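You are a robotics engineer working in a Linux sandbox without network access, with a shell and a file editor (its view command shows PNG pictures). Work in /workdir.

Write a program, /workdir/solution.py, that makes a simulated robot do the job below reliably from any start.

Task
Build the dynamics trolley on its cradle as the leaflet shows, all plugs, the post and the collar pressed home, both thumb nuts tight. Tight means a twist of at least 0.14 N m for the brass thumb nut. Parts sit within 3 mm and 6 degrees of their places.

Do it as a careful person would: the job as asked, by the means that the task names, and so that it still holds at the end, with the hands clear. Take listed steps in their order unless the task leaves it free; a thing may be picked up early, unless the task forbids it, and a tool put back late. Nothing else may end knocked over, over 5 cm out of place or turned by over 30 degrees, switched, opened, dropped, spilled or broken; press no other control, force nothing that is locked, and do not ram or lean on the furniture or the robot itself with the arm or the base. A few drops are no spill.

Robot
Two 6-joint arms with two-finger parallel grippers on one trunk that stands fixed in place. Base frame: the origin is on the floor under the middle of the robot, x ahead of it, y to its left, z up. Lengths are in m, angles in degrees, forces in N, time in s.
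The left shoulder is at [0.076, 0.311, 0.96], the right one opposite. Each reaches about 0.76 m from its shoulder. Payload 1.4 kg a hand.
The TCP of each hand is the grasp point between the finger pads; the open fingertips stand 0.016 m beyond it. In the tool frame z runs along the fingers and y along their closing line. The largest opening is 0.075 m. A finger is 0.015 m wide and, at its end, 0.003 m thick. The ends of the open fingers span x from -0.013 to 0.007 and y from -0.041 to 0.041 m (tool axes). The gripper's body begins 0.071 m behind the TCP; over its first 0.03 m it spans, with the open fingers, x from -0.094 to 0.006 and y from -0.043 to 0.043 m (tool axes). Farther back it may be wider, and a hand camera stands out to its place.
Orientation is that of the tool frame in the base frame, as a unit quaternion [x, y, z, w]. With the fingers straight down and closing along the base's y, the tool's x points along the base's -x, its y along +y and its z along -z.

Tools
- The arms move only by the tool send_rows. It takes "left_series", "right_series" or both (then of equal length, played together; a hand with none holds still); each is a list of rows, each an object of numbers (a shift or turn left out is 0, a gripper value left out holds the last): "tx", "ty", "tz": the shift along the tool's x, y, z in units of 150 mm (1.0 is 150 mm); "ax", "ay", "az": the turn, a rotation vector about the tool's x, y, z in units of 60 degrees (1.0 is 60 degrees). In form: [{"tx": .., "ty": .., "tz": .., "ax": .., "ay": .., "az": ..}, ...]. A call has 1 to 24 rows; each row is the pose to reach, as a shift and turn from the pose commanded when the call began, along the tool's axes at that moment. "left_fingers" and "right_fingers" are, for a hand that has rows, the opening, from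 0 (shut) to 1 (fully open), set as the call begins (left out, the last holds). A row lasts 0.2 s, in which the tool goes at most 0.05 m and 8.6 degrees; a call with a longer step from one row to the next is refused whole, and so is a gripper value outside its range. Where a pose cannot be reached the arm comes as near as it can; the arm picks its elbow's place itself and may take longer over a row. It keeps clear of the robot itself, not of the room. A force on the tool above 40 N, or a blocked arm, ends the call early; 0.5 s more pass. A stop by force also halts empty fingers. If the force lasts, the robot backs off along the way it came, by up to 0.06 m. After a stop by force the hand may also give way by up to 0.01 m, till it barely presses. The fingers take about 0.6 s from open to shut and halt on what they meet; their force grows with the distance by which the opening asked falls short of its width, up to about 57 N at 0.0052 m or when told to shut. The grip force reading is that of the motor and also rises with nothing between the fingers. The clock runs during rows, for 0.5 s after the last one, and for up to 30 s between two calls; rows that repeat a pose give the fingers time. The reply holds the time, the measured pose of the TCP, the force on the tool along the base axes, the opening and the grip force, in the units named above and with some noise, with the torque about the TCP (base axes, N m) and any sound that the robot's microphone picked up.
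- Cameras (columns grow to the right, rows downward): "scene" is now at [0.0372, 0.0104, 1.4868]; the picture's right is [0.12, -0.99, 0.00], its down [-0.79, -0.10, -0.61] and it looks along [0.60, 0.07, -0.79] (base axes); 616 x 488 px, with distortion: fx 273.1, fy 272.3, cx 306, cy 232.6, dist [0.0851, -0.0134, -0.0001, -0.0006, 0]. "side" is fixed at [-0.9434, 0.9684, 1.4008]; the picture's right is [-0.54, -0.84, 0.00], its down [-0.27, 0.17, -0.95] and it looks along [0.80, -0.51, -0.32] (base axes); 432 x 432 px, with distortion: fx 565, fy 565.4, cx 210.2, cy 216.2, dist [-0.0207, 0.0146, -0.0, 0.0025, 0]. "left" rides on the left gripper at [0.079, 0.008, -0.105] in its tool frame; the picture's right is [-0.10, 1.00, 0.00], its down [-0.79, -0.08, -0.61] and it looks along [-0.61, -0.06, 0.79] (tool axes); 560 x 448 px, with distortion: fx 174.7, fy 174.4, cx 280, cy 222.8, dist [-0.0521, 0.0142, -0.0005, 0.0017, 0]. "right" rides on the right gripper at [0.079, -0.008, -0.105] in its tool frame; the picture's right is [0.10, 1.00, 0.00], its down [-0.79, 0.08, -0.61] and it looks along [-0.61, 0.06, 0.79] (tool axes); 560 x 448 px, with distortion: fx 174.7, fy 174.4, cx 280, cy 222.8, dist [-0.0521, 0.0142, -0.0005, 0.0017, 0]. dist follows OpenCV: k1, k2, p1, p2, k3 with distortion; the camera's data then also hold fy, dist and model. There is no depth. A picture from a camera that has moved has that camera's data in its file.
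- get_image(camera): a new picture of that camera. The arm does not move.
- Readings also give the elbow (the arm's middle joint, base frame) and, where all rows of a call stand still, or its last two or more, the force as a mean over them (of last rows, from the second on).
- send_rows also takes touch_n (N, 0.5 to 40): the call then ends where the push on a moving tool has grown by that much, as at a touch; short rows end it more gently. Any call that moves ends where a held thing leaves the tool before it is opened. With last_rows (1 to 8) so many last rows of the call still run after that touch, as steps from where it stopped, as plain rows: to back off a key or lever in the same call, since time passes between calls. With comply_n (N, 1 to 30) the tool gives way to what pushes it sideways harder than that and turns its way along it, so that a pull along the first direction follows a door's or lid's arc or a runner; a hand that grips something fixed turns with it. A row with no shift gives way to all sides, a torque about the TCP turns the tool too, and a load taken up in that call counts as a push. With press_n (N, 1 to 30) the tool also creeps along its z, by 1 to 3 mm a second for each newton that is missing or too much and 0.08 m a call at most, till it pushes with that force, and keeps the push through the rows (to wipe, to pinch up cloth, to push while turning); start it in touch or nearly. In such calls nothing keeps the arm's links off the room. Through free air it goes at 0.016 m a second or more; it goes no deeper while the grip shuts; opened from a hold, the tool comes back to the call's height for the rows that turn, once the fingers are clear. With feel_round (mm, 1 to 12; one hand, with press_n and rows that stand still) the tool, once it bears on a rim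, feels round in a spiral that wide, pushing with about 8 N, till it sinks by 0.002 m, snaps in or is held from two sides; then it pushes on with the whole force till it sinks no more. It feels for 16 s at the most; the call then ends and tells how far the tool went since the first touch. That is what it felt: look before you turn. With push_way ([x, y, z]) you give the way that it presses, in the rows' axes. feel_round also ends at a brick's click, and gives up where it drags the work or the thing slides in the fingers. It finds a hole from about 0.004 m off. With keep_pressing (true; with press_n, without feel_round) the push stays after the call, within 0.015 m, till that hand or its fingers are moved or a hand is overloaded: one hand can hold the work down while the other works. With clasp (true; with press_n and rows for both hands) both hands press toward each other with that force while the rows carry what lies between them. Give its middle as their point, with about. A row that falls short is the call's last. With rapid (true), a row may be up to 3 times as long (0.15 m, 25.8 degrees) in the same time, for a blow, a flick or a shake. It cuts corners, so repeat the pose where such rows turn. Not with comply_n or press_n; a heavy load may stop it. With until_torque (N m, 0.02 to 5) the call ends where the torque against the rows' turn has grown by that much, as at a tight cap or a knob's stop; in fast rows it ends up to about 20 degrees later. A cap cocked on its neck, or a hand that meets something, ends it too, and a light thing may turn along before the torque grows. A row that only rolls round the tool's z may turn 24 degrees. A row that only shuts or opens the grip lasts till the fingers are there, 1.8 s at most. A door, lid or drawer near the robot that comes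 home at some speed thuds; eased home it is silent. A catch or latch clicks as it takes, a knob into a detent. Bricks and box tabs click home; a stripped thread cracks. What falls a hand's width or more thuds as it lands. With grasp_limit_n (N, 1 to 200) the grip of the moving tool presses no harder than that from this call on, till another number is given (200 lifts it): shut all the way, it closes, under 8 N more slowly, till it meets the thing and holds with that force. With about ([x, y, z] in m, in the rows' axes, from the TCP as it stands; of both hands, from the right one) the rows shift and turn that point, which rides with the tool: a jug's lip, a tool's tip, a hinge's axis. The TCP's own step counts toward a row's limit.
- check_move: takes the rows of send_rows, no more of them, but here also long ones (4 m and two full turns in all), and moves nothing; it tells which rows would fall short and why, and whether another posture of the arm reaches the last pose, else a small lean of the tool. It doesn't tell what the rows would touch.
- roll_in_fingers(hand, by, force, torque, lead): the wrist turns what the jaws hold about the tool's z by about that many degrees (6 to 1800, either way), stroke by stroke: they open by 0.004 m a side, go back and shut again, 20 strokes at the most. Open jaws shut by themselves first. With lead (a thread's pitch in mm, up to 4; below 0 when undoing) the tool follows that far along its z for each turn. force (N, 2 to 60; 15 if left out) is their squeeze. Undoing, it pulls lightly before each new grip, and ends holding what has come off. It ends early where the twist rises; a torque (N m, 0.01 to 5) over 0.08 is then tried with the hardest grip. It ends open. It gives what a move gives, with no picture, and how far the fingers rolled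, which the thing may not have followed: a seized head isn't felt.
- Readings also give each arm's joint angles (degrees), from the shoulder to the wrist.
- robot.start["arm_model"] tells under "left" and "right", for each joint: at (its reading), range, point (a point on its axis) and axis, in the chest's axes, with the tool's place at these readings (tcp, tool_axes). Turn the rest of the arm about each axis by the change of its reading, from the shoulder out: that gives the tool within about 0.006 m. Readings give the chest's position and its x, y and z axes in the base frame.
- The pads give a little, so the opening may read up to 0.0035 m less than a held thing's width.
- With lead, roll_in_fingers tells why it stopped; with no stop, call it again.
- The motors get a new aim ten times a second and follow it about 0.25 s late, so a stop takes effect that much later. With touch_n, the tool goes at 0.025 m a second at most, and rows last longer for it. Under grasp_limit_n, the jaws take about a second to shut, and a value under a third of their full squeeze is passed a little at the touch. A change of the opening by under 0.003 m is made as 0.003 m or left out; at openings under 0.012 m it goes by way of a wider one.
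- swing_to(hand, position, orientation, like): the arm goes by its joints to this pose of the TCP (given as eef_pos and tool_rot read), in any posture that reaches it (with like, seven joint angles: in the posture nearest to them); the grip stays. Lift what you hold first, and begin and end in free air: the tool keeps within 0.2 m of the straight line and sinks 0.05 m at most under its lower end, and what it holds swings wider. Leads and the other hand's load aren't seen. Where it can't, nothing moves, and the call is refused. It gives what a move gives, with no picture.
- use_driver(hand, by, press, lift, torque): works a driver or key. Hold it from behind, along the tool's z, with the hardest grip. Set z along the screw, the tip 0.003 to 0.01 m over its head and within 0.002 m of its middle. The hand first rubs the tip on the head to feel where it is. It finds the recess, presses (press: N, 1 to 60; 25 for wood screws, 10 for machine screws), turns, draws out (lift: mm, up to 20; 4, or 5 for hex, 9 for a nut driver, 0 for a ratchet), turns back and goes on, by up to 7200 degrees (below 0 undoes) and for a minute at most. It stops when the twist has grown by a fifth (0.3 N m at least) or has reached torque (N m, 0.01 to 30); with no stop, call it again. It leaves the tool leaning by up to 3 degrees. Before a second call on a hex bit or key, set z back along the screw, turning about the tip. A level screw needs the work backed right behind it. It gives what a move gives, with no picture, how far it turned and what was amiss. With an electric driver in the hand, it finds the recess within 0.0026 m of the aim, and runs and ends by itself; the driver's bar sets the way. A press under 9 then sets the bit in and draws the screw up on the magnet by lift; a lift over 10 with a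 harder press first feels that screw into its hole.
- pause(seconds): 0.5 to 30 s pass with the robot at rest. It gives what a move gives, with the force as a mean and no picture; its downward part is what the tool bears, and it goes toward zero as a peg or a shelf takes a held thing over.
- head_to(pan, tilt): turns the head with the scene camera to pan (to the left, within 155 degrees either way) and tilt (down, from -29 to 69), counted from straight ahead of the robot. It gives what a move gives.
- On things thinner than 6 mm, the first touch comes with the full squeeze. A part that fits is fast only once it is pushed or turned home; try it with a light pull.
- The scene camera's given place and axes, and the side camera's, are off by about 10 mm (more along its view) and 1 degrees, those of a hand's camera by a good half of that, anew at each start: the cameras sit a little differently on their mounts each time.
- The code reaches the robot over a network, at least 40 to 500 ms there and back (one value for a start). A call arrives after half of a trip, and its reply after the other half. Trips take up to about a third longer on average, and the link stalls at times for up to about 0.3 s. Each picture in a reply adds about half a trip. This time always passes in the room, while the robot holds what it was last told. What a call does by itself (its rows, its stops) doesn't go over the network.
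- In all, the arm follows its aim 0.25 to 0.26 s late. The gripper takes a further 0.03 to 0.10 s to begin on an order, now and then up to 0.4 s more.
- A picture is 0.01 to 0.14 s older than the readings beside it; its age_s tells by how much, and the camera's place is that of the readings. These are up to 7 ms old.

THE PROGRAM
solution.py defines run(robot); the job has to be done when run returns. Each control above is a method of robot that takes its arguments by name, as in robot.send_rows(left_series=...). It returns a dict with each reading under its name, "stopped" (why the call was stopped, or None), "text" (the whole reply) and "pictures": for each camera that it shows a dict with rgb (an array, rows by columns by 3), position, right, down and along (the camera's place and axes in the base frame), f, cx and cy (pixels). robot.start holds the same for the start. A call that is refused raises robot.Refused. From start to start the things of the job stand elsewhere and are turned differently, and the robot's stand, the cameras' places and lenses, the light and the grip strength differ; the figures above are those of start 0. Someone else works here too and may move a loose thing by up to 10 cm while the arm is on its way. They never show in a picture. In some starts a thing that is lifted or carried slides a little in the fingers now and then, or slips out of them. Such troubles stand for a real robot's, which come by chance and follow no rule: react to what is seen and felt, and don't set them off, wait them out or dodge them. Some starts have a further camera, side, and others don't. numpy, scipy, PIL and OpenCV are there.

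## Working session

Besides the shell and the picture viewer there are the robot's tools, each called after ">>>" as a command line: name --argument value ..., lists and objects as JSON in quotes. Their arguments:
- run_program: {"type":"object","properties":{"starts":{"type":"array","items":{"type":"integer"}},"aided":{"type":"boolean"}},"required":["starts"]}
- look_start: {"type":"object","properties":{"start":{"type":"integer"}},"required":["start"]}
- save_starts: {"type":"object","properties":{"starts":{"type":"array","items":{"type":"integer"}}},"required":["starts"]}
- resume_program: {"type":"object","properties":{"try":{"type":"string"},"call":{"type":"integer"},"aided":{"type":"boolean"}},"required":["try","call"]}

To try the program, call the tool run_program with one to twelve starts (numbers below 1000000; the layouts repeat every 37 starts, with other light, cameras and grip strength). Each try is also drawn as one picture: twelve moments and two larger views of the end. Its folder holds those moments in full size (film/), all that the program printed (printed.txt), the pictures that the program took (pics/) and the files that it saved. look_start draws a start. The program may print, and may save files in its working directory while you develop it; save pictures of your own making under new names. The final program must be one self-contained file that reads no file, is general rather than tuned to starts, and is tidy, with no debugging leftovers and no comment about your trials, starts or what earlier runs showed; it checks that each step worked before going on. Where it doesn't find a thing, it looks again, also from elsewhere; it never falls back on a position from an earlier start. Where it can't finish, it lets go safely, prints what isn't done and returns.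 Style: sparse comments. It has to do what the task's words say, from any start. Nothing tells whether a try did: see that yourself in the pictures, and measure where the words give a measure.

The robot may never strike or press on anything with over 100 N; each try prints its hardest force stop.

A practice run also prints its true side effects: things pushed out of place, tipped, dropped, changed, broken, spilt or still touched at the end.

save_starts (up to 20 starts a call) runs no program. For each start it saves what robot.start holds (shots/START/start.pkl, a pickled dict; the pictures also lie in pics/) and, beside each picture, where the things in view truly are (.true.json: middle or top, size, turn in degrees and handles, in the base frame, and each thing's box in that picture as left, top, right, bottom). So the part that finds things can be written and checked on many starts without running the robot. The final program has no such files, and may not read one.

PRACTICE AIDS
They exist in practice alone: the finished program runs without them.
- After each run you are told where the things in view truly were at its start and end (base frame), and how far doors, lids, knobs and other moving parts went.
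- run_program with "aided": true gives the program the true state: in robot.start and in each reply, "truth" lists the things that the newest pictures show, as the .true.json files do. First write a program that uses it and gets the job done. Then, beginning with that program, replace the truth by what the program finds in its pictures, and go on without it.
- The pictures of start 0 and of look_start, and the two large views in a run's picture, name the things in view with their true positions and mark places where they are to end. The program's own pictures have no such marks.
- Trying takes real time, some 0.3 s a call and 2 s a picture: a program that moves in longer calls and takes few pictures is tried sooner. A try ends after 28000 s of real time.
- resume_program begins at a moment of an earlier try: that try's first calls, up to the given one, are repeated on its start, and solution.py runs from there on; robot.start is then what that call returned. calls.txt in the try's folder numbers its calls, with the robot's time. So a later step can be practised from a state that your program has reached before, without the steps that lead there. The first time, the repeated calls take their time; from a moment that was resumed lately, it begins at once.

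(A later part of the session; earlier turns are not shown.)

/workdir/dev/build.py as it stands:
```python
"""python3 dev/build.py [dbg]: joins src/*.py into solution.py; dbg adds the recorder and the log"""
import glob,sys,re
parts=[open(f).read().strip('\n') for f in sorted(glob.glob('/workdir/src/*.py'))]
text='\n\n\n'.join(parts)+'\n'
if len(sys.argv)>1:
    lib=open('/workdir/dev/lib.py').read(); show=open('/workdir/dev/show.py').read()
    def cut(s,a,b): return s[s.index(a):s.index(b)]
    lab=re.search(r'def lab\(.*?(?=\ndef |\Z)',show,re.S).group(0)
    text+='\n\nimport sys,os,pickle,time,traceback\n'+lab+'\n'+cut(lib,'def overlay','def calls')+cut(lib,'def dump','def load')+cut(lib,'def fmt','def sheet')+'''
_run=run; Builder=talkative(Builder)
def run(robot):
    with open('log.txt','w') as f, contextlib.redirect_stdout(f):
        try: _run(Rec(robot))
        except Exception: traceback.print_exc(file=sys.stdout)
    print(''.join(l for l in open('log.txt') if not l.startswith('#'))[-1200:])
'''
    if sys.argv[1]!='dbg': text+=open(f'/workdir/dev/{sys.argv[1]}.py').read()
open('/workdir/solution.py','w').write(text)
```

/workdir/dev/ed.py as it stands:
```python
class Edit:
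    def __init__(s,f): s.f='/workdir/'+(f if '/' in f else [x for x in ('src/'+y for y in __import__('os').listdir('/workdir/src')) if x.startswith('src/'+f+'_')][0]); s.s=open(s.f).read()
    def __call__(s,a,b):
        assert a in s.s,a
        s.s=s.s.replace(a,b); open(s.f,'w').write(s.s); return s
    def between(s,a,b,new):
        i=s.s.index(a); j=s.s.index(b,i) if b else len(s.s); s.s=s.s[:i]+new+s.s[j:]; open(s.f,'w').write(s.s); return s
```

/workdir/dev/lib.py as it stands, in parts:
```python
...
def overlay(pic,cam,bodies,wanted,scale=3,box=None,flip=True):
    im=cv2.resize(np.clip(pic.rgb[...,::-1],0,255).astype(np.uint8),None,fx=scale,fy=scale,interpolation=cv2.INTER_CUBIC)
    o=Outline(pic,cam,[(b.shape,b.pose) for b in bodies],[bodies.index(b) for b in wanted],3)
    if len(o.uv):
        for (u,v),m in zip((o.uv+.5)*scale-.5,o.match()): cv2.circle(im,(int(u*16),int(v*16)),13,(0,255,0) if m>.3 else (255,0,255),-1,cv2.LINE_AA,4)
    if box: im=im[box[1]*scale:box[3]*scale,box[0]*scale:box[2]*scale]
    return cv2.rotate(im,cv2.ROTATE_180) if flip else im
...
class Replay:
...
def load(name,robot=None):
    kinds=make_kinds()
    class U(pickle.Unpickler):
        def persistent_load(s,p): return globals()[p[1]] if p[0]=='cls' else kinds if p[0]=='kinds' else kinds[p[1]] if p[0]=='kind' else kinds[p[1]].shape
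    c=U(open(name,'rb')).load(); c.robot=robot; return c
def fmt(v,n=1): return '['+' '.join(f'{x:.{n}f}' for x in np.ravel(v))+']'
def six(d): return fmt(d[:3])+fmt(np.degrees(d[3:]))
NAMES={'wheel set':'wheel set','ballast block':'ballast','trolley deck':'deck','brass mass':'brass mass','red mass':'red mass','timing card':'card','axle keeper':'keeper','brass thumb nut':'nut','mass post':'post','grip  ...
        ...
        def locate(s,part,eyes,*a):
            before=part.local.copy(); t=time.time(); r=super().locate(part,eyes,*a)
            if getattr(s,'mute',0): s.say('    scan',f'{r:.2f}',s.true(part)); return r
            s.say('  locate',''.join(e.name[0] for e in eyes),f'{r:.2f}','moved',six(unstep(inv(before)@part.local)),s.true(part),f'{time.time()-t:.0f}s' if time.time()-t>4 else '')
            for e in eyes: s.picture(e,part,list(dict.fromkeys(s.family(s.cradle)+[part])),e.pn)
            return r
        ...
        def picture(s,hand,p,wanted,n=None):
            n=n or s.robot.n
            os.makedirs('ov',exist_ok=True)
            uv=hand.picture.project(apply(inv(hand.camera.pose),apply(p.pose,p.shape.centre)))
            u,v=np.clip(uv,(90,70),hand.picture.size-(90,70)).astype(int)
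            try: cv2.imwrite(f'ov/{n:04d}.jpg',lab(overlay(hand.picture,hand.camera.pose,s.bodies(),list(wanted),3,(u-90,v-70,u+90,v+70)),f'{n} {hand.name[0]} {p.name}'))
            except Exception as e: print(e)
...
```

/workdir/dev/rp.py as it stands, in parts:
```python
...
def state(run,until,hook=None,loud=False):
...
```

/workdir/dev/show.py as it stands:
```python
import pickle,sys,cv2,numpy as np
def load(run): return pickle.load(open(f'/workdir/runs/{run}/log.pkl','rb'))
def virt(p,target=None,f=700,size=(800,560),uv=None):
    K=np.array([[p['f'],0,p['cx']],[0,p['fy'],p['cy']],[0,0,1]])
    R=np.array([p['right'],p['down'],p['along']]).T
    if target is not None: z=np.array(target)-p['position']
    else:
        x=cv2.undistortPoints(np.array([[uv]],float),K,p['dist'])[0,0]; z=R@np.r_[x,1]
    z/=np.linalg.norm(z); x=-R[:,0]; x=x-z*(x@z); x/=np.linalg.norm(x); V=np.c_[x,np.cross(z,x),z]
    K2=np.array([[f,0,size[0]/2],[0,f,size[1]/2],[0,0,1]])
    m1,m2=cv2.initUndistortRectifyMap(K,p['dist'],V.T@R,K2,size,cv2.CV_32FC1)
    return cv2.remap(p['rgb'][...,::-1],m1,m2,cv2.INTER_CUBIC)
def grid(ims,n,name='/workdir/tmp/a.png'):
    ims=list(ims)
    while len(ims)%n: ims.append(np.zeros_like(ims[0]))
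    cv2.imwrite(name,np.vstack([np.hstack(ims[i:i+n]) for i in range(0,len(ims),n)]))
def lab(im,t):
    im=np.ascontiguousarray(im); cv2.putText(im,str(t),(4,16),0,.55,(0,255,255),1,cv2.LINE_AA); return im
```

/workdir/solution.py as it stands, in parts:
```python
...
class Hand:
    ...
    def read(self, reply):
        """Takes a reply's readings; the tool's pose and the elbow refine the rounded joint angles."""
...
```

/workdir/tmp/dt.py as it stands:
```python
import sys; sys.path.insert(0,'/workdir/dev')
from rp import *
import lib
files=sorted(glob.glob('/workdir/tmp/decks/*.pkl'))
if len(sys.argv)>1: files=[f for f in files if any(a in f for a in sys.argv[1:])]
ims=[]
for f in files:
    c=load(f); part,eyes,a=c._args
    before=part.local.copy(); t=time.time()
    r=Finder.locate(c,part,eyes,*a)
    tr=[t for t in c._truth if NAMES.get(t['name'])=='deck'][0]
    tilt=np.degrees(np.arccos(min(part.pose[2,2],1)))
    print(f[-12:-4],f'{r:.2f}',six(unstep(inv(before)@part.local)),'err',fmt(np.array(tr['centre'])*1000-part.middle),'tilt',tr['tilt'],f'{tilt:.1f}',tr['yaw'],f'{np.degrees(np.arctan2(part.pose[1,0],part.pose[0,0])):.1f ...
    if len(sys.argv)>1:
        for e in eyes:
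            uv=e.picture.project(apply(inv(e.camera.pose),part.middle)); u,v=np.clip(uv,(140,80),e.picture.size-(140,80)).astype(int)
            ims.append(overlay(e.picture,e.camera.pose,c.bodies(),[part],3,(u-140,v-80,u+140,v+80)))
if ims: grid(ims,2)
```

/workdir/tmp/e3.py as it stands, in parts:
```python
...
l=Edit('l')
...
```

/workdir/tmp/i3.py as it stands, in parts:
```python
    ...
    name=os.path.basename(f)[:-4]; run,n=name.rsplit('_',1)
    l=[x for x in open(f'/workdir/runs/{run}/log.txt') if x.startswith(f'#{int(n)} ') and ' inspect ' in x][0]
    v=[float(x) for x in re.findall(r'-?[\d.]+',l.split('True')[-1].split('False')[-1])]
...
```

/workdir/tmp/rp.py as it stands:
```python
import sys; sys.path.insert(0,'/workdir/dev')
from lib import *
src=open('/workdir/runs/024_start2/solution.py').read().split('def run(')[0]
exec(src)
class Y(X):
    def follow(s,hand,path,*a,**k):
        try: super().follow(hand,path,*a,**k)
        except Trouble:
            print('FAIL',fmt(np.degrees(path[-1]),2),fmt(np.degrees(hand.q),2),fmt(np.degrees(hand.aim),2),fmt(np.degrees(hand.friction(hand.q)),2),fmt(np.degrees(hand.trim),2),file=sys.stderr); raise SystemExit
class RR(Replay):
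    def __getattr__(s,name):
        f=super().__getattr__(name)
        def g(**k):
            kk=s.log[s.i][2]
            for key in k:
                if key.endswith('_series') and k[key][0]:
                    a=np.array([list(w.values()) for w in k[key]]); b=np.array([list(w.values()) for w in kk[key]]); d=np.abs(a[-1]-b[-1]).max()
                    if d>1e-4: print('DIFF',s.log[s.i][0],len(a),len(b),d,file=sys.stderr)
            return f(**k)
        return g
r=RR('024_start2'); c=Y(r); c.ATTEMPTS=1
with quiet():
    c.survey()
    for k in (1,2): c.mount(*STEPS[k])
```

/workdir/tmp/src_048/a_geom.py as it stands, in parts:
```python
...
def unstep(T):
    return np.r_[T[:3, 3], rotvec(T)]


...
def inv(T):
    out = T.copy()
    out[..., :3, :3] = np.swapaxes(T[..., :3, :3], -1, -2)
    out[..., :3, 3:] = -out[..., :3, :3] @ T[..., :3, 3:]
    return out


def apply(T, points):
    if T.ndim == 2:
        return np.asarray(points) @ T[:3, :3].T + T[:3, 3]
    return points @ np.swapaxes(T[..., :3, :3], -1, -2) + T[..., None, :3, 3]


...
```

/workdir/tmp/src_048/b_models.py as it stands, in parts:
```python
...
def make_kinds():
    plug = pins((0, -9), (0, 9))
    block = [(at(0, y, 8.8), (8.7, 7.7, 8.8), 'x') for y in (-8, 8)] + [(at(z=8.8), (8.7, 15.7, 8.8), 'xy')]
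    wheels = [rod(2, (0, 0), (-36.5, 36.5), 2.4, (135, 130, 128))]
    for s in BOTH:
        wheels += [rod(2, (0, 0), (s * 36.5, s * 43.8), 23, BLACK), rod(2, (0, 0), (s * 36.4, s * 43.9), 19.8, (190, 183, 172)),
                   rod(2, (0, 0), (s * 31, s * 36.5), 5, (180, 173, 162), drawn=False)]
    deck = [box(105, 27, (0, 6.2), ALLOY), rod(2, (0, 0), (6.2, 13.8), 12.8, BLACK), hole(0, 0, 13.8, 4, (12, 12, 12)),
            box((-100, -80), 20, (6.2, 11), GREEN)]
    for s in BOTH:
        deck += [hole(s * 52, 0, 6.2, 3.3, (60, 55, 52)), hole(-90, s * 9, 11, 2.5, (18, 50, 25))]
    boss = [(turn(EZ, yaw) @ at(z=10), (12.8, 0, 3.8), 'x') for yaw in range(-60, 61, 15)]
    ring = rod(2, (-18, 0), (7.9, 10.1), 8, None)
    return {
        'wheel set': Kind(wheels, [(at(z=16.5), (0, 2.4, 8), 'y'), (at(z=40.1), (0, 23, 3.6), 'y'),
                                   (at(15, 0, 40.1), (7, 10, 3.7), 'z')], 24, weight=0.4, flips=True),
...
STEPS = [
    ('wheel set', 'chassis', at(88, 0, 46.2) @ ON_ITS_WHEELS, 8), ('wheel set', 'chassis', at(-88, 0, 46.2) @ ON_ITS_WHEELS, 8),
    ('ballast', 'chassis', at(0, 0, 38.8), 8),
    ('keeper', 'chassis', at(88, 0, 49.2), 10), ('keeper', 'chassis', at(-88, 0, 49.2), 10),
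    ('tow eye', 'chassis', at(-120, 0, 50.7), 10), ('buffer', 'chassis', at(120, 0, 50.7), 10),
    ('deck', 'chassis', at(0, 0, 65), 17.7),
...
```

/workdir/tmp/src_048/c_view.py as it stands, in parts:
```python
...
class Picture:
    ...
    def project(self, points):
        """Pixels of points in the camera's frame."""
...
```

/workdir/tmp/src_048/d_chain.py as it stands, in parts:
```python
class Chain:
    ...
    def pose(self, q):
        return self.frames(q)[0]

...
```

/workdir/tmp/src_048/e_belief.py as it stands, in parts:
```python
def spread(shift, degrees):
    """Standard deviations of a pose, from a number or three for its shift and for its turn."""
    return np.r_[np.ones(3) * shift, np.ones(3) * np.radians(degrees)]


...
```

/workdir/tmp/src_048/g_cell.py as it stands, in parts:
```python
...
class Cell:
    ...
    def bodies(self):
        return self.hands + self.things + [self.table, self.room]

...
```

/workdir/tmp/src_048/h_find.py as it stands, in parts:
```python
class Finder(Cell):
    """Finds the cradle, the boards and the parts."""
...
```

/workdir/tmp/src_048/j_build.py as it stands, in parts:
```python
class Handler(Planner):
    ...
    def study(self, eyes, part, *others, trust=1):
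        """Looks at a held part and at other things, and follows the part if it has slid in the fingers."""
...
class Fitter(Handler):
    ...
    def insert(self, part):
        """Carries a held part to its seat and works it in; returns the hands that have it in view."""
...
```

View /workdir/tmp/a.png

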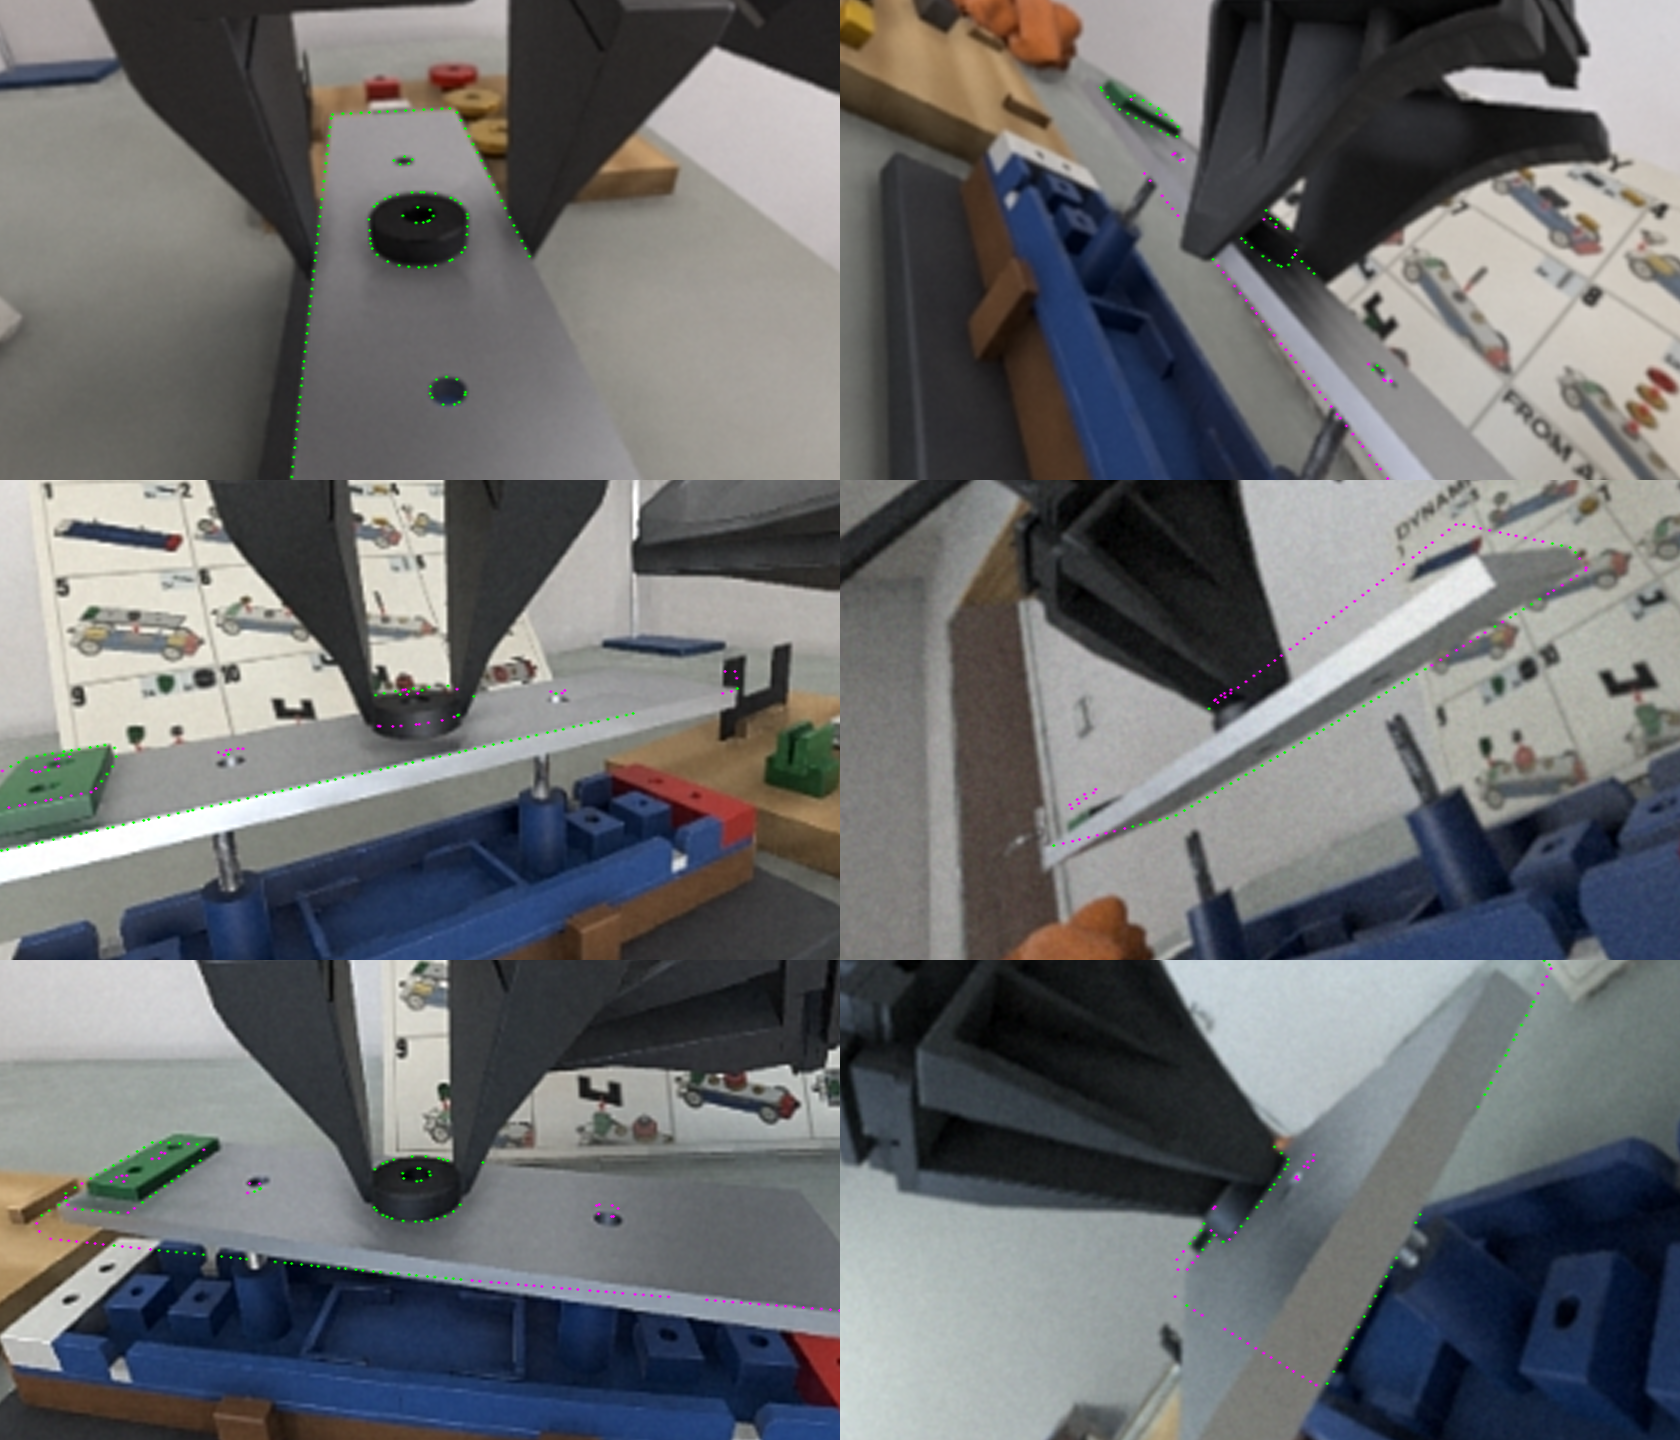

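```bash
cd /workdir && export OMP_NUM_THREADS=1 && for sh in 0.3 0.6; do rm -rf tmp/s_$sh; cp -r src tmp/s_$sh; sed -i "s/box(105, 27, (0, 6.2), ALLOY)/box(105, 27, (0, 6.2), ALLOY, shade=$sh)/" tmp/s_$sh/b_models.py; (SRC=/workdir/tmp/s_$sh python3 tmp/dt.py > tmp/o_$sh.txt) & done; wait; cat tmp/o_0.3.txt; echo; cat tmp/o_0.6.txt
```

```text
303_0035 0.67 [0.0 0.0 0.0][0.4 0.0 -0.1] err [-1.0 -2.5 0.5] tilt 1 0.6 -91.0 -90.4 0s
303_0038 0.63 [-0.0 -0.0 -0.0][0.0 -0.0 -0.0] err [-0.7 -2.4 0.7] tilt 1 0.6 -90.0 -89.8 0s
308_0041 0.59 [-0.1 0.0 0.0][0.3 0.0 0.0] err [-4.8 -1.3 -0.8] tilt 1 0.7 -90.0 -89.8 1s
308_0044 0.60 [-0.0 -0.0 -0.0][-0.7 0.1 0.0] err [-5.4 -0.7 -0.9] tilt 1 0.6 -90.0 -89.3 1s
309_0036 0.60 [0.0 -0.0 0.1][0.5 -0.2 -0.1] err [-2.9 -0.1 0.6] tilt 0 0.0 -90.0 -90.3 1s
309_0039 0.58 [-0.0 0.1 -0.1][-0.2 0.0 0.1] err [-2.2 -0.0 0.8] tilt 0 0.2 -90.0 -89.5 1s
312_0038 0.56 [-0.1 0.9 -0.3][0.3 0.3 0.8] err [-1.4 1.0 -0.2] tilt 1 0.7 -90.0 -90.4 1s
312_0041 0.52 [-0.1 0.3 -2.3][8.4 -0.8 0.4] err [-0.2 1.3 0.0] tilt 9 8.6 -89.0 -89.6 1s
312_0147 0.53 [-0.5 0.8 -2.2][8.5 -0.5 0.2] err [-1.8 0.9 0.3] tilt 9 8.9 -90.0 -90.4 1s
313_0035 0.60 [0.2 -0.1 0.0][0.1 0.1 -0.4] err [-4.3 0.1 0.5] tilt 0 0.4 -91.0 -91.6 1s
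313_0038 0.55 [0.0 -0.0 0.1][0.2 -0.1 -0.3] err [-3.3 -0.1 -0.3] tilt 1 1.2 -91.0 -91.1 1s
313_0115 0.29 [-0.1 0.6 0.2][-0.5 0.5 -0.4] err [-3.5 -1.4 0.2] tilt 0 0.6 -97.0 -91.3 1s
315_0040 0.60 [-0.2 0.0 -0.1][0.1 0.1 0.0] err [-0.1 0.7 0.2] tilt 1 1.4 -91.0 -90.5 1s
315_0043 0.58 [0.1 -0.0 -0.0][-0.1 -0.1 0.0] err [0.2 0.8 0.4] tilt 1 0.5 -90.0 -89.6 1s
316_0040 0.56 [0.1 0.1 -0.0][0.2 0.1 0.2] err [-3.7 -1.0 -0.2] tilt 0 0.1 -91.0 -90.4 1s
316_0043 0.54 [0.0 0.0 0.0][-0.1 0.1 0.0] err [-3.9 -0.1 -0.3] tilt 0 0.5 -90.0 -89.7 1s
317_0036 0.54 [-0.2 0.4 -0.4][-0.3 -0.4 -5.9] err [-7.2 3.0 0.3] tilt 1 0.4 -97.0 -97.1 1s
317_0039 0.51 [-0.1 0.3 -0.0][0.2 -0.0 -0.2] err [-7.0 3.1 -0.6] tilt 1 0.9 -90.0 -90.1 1s

303_0035 0.64 [0.0 0.0 0.0][0.4 0.0 -0.1] err [-0.9 -2.5 0.4] tilt 1 0.6 -91.0 -90.4 0s
303_0038 0.61 [-0.0 -0.0 -0.0][0.0 -0.0 -0.0] err [-0.7 -2.4 0.7] tilt 1 0.6 -90.0 -89.8 1s
308_0041 0.57 [-0.1 0.0 0.0][0.4 0.0 0.0] err [-4.7 -1.3 -0.8] tilt 1 0.8 -90.0 -89.9 1s
308_0044 0.58 [0.0 -0.0 -0.0][-0.7 0.1 0.0] err [-5.4 -0.6 -0.9] tilt 1 0.6 -90.0 -89.3 1s
309_0036 0.58 [0.0 -0.0 0.1][0.4 -0.2 -0.1] err [-2.8 -0.1 0.6] tilt 0 0.1 -90.0 -90.3 1s
309_0039 0.57 [-0.0 0.1 -0.1][-0.2 0.0 0.1] err [-2.2 -0.0 0.8] tilt 0 0.3 -90.0 -89.5 1s
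312_0038 0.57 [-0.0 0.9 -0.3][0.2 0.3 0.8] err [-1.3 1.0 -0.2] tilt 1 0.7 -90.0 -90.4 1s
312_0041 0.49 [-0.1 0.3 -2.2][8.4 -0.8 0.4] err [-0.1 1.3 0.0] tilt 9 8.6 -89.0 -89.6 1s
312_0147 0.49 [-0.5 0.8 -2.2][8.5 -0.6 0.2] err [-1.8 0.9 0.3] tilt 9 8.9 -90.0 -90.4 1s
313_0035 0.54 [0.2 -0.1 0.1][0.1 0.1 -0.4] err [-4.3 0.1 0.5] tilt 0 0.4 -91.0 -91.6 1s
313_0038 0.50 [0.0 -0.0 0.0][0.2 -0.1 -0.3] err [-3.3 -0.0 -0.3] tilt 1 1.2 -91.0 -91.1 1s
313_0115 0.26 [-0.1 0.6 0.2][-0.5 0.5 -0.3] err [-3.5 -1.4 0.2] tilt 0 0.6 -97.0 -91.2 1s
315_0040 0.57 [-0.2 0.0 -0.1][0.1 0.1 0.0] err [-0.1 0.7 0.2] tilt 1 1.4 -91.0 -90.5 1s
315_0043 0.55 [0.1 0.0 -0.0][-0.1 -0.1 0.0] err [0.2 0.8 0.4] tilt 1 0.6 -90.0 -89.6 1s
316_0040 0.52 [0.1 0.1 -0.0][0.2 0.1 0.2] err [-3.7 -1.0 -0.2] tilt 0 0.1 -91.0 -90.4 1s
316_0043 0.49 [0.0 0.0 0.0][-0.1 0.1 0.0] err [-3.9 -0.1 -0.3] tilt 0 0.5 -90.0 -89.7 1s
317_0036 0.47 [-0.2 0.4 -0.4][-0.3 -0.4 -5.8] err [-7.1 3.0 0.2] tilt 1 0.4 -97.0 -97.1 1s
317_0039 0.45 [-0.0 0.3 -0.0][0.2 -0.1 -0.2] err [-7.0 3.2 -0.6] tilt 1 1.0 -90.0 -90.1 1s
```

```bash
cd /workdir && export OMP_NUM_THREADS=1 && sed -i "s/box(105, 27, (0, 6.2), ALLOY)/box(105, 27, (0, 6.2), ALLOY, shade=0.3)/" src/b_models.py && python3 - <<'E'
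import sys; sys.path.insert(0,'dev')
from ed import *
e=Edit('j')
e("""        guesses = [(part.local, spread((shift, 0.1, shift), (0.2, swing, 0.2))) for shift, swing in zip((0.15, 2, 5), swings)]
""","""        # Held by its round boss, the deck can also turn between the pads.
        turns = [swing if part.name == 'deck' else (0.2, swing, 0.2) for swing in swings]
        guesses = [(part.local, spread((shift, 0.1, shift), degrees)) for shift, degrees in zip((0.15, 2, 5), turns)]
""")
E
cat > tmp/dt.py <<'E'
import sys; sys.path.insert(0,'/workdir/dev')
from rp import *
import lib
files=sorted(glob.glob('/workdir/tmp/decks/*.pkl'))
if len(sys.argv)>1: files=[f for f in files if any(a in f for a in sys.argv[1:])]
ims=[]
for f in files:
    c=load(f); part,eyes,a=c._args
    before=part.local.copy(); t=time.time(); rs=[]
    c.look=lambda *a:{}
    c.locate=lambda *a:rs.append(Finder.locate(c,*a)) or rs[-1]
    c.study(eyes,part,trust=a[2]); r=rs[0]
    tr=[t for t in c._truth if NAMES.get(t['name'])=='deck'][0]
    tilt=np.degrees(np.arccos(min(part.pose[2,2],1)))
    print(f[-12:-4],f'{r:.2f}',six(unstep(inv(before)@part.local)),'err',fmt(np.array(tr['centre'])*1000-part.middle),'tilt',tr['tilt'],f'{tilt:.1f}',tr['yaw'],f'{np.degrees(np.arctan2(part.pose[1,0],part.pose[0,0])):.1f}',f'{time.time()-t:.0f}s')
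    if len(sys.argv)>1:
        for e in eyes:
            uv=e.picture.project(apply(inv(e.camera.pose),part.middle)); u,v=np.clip(uv,(140,80),e.picture.size-(140,80)).astype(int)
            ims.append(overlay(e.picture,e.camera.pose,c.bodies(),[part],3,(u-140,v-80,u+140,v+80)))
if ims: grid(ims,2)
E
python3 tmp/dt.py; python3 tmp/dt.py 312_0038 313_0115 317_0036
```

```text
303_0035 0.66 [0.0 0.0 0.1][0.4 0.0 -0.1] err [-1.0 -2.5 0.4] tilt 1 0.6 -91.0 -90.4 0s
303_0038 0.63 [-0.0 -0.0 0.0][0.0 -0.0 -0.0] err [-0.7 -2.4 0.7] tilt 1 0.6 -90.0 -89.8 0s
308_0041 0.59 [-0.1 0.1 0.0][0.4 0.0 0.0] err [-4.7 -1.3 -0.8] tilt 1 0.8 -90.0 -89.9 1s
308_0044 0.60 [0.0 -0.0 -0.0][-0.8 0.0 0.0] err [-5.3 -0.6 -0.9] tilt 1 0.6 -90.0 -89.3 1s
309_0036 0.60 [0.0 -0.0 0.1][0.5 -0.2 -0.1] err [-2.8 -0.1 0.6] tilt 0 0.0 -90.0 -90.3 1s
309_0039 0.58 [-0.0 0.1 -0.1][-0.2 0.0 0.1] err [-2.2 -0.0 0.8] tilt 0 0.3 -90.0 -89.5 1s
312_0038 0.56 [-0.0 0.9 -0.3][0.3 0.3 0.8] err [-1.3 1.0 -0.2] tilt 1 0.7 -90.0 -90.4 1s
312_0041 0.52 [-0.3 0.8 -2.3][8.5 -0.7 0.8] err [-0.6 1.0 -0.0] tilt 9 8.7 -89.0 -89.3 1s
312_0147 0.53 [-0.5 0.9 -2.2][8.6 -0.5 0.4] err [-1.9 0.9 0.3] tilt 9 9.0 -90.0 -90.3 1s
313_0035 0.60 [0.2 -0.1 0.1][0.1 0.1 -0.4] err [-4.3 0.1 0.5] tilt 0 0.4 -91.0 -91.6 1s
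313_0038 0.55 [0.0 0.0 0.0][0.2 -0.1 -0.3] err [-3.4 -0.0 -0.3] tilt 1 1.2 -91.0 -91.2 1s
313_0115 0.53 [0.1 0.4 0.0][0.1 0.2 -6.3] err [-3.1 -0.8 0.3] tilt 0 0.8 -97.0 -97.1 1s
315_0040 0.60 [-0.2 0.0 -0.1][0.1 0.1 0.0] err [-0.1 0.7 0.2] tilt 1 1.4 -91.0 -90.5 1s
315_0043 0.58 [0.1 -0.0 -0.0][-0.1 -0.1 0.0] err [0.2 0.8 0.4] tilt 1 0.5 -90.0 -89.6 1s
316_0040 0.56 [0.1 0.1 -0.0][0.2 0.1 0.2] err [-3.7 -1.0 -0.2] tilt 0 0.1 -91.0 -90.4 1s
316_0043 0.54 [0.0 0.0 0.0][-0.1 0.1 0.0] err [-3.9 -0.1 -0.3] tilt 0 0.5 -90.0 -89.7 1s
317_0036 0.54 [-0.2 0.4 -0.4][-0.3 -0.4 -5.9] err [-7.2 3.0 0.3] tilt 1 0.4 -97.0 -97.1 1s
317_0039 0.51 [-0.1 0.4 -0.0][0.2 -0.1 -0.2] err [-7.0 3.1 -0.6] tilt 1 0.9 -90.0 -90.1 1s
312_0038 0.56 [-0.0 0.9 -0.3][0.3 0.3 0.8] err [-1.3 1.0 -0.2] tilt 1 0.7 -90.0 -90.4 1s
313_0115 0.53 [0.1 0.4 0.0][0.1 0.2 -6.3] err [-3.1 -0.8 0.3] tilt 0 0.8 -97.0 -97.1 1s
317_0036 0.54 [-0.2 0.4 -0.4][-0.3 -0.4 -5.9] err [-7.2 3.0 0.3] tilt 1 0.4 -97.0 -97.1 1s
```

View /workdir/tmp/a.png

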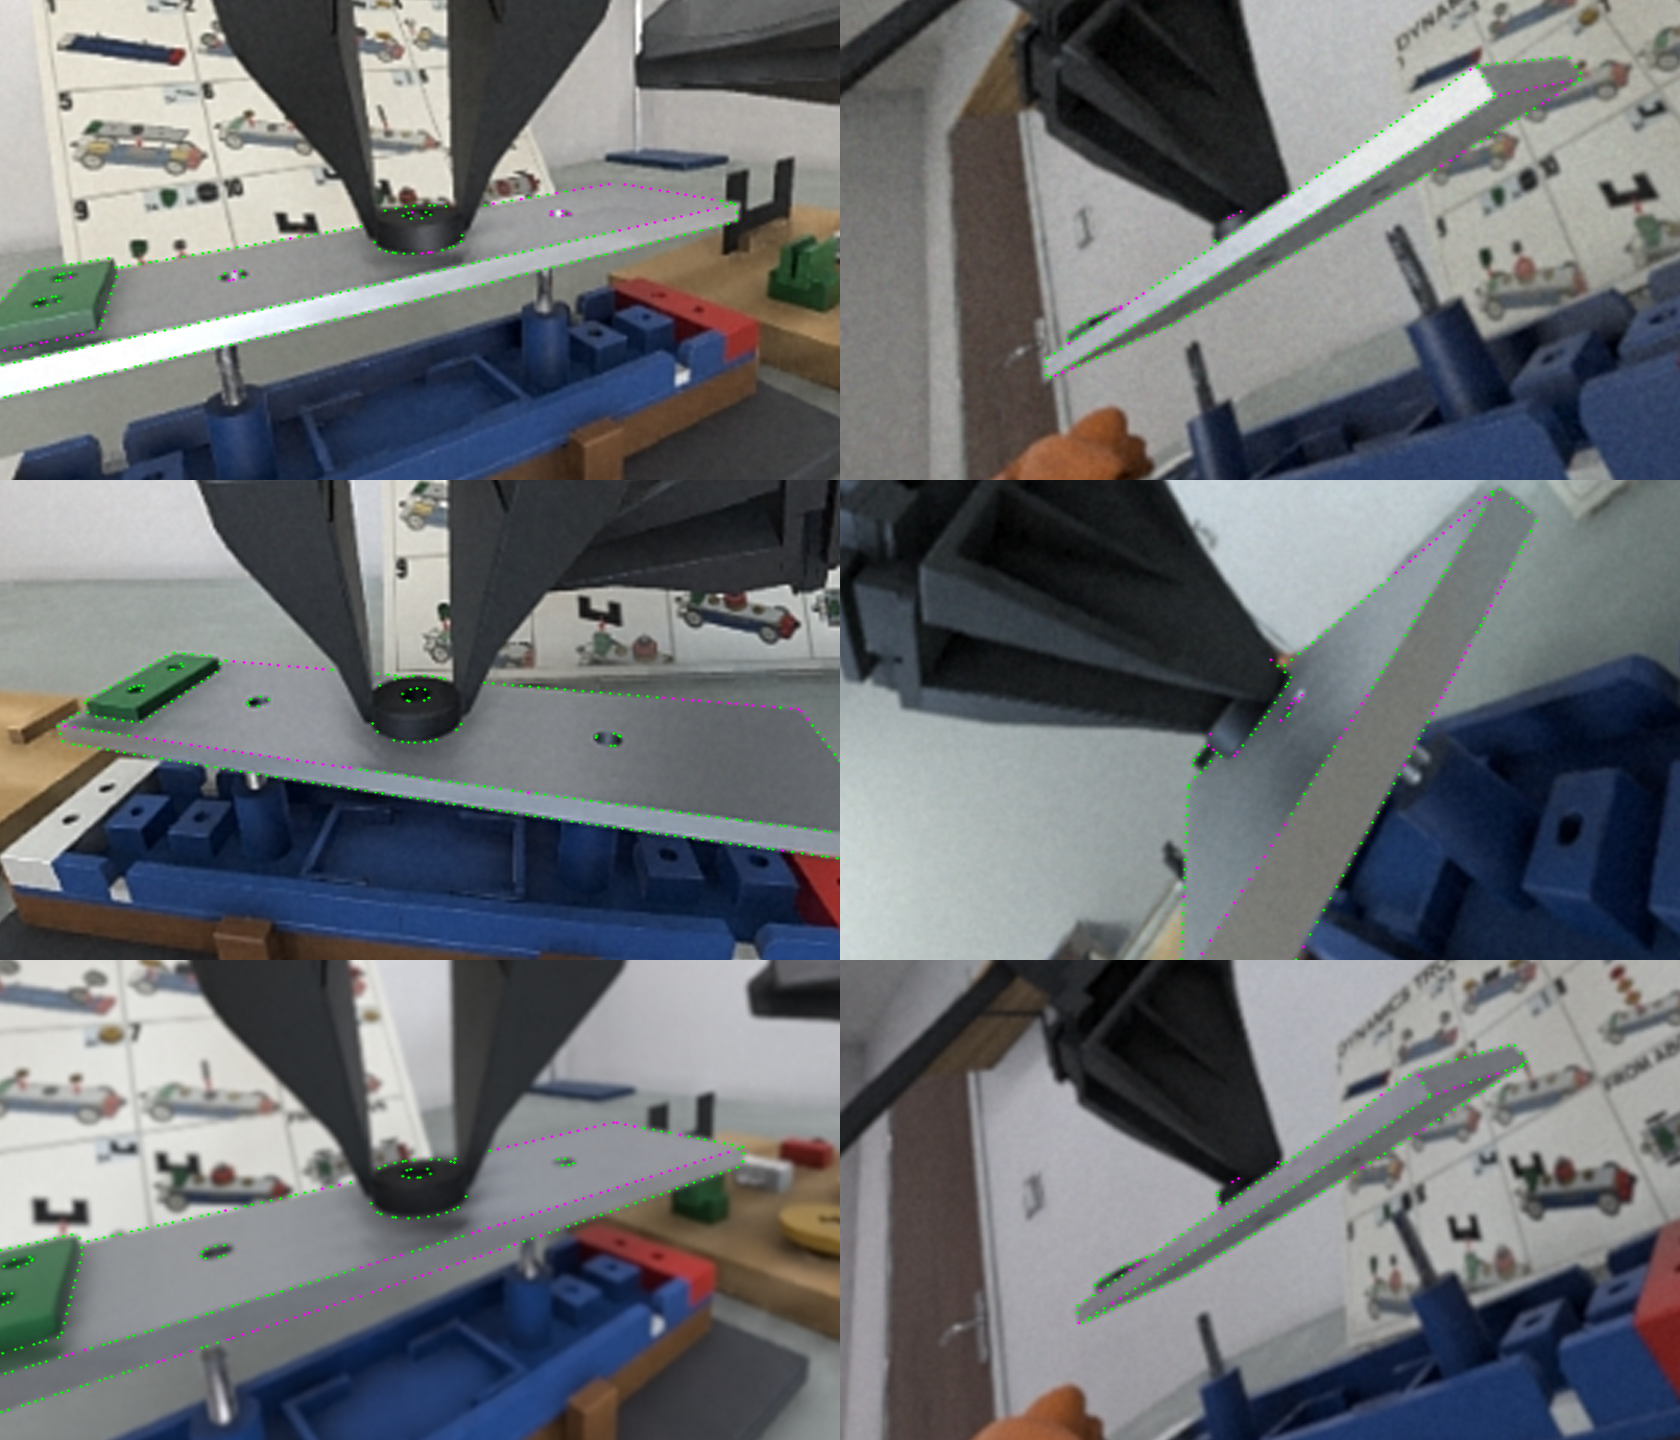

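```bash
cd /workdir && export OMP_NUM_THREADS=1 && cat > tmp/ds.py <<'E'
import sys; sys.path.insert(0,'/workdir/dev')
from rp import *
for run in sys.argv[1:]:
    def hook(c): c.todo=[STEPS[7]]
    try: state(run,34,hook)
    except BaseException as e: os.chdir('/workdir'); print(run,repr(e))
    new=[l.strip() for l in open('/workdir/tmp/rp/log.txt') if 'deck' in l and 'look' in l]
    old=[l.strip() for l in open(f'/workdir/runs/{run}/log.txt') if 'deck' in l and 'look' in l][:3]
    print(run,[l[-4:] for l in new],[l[-4:] for l in old])
E
python3 tmp/ds.py 048_start303 048_start308 048_start309 048_start312 048_start313 048_start315 048_start316 048_start317
```

```text
048_start303 AssertionError((10, 'get_image', 'send_rows'))
048_start303 [] ['0.76', '0.76', '0.74']
048_start308 ['0.77', '0.75', '0.70'] ['0.73', '0.71', '0.65']
048_start309 ['0.60', '0.63', '0.63'] ['0.71', '0.72', '0.69']
048_start312 ['0.57', '0.53', '0.48'] ['0.63', '0.55', '0.50']
048_start313 ['0.59', '0.61', '0.57'] ['0.68', '0.69', '0.58']
048_start315 ['0.69', '0.71', '0.72'] ['0.68', '0.68', '0.70']
048_start316 ['0.55', '0.56', '0.58'] ['0.65', '0.61', '0.57']
048_start317 AssertionError((22, 'get_image', 'send_rows'))
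048_start317 [] ['0.64', '0.61', '0.55']
```

```bash
cd /workdir && rm -rf tmp/s_0.3 tmp/s_0.6 tmp/decks && for d in runs/048_*; do rm -rf $d/raw $d/pics $d/s[0-9]*.pkl; done; cp -r src tmp/src_049 && python3 dev/build.py dbg && python3 -c "import ast;ast.parse(open('solution.py').read())"; du -sh /workdir
```

```text
1.8G	/workdir
```

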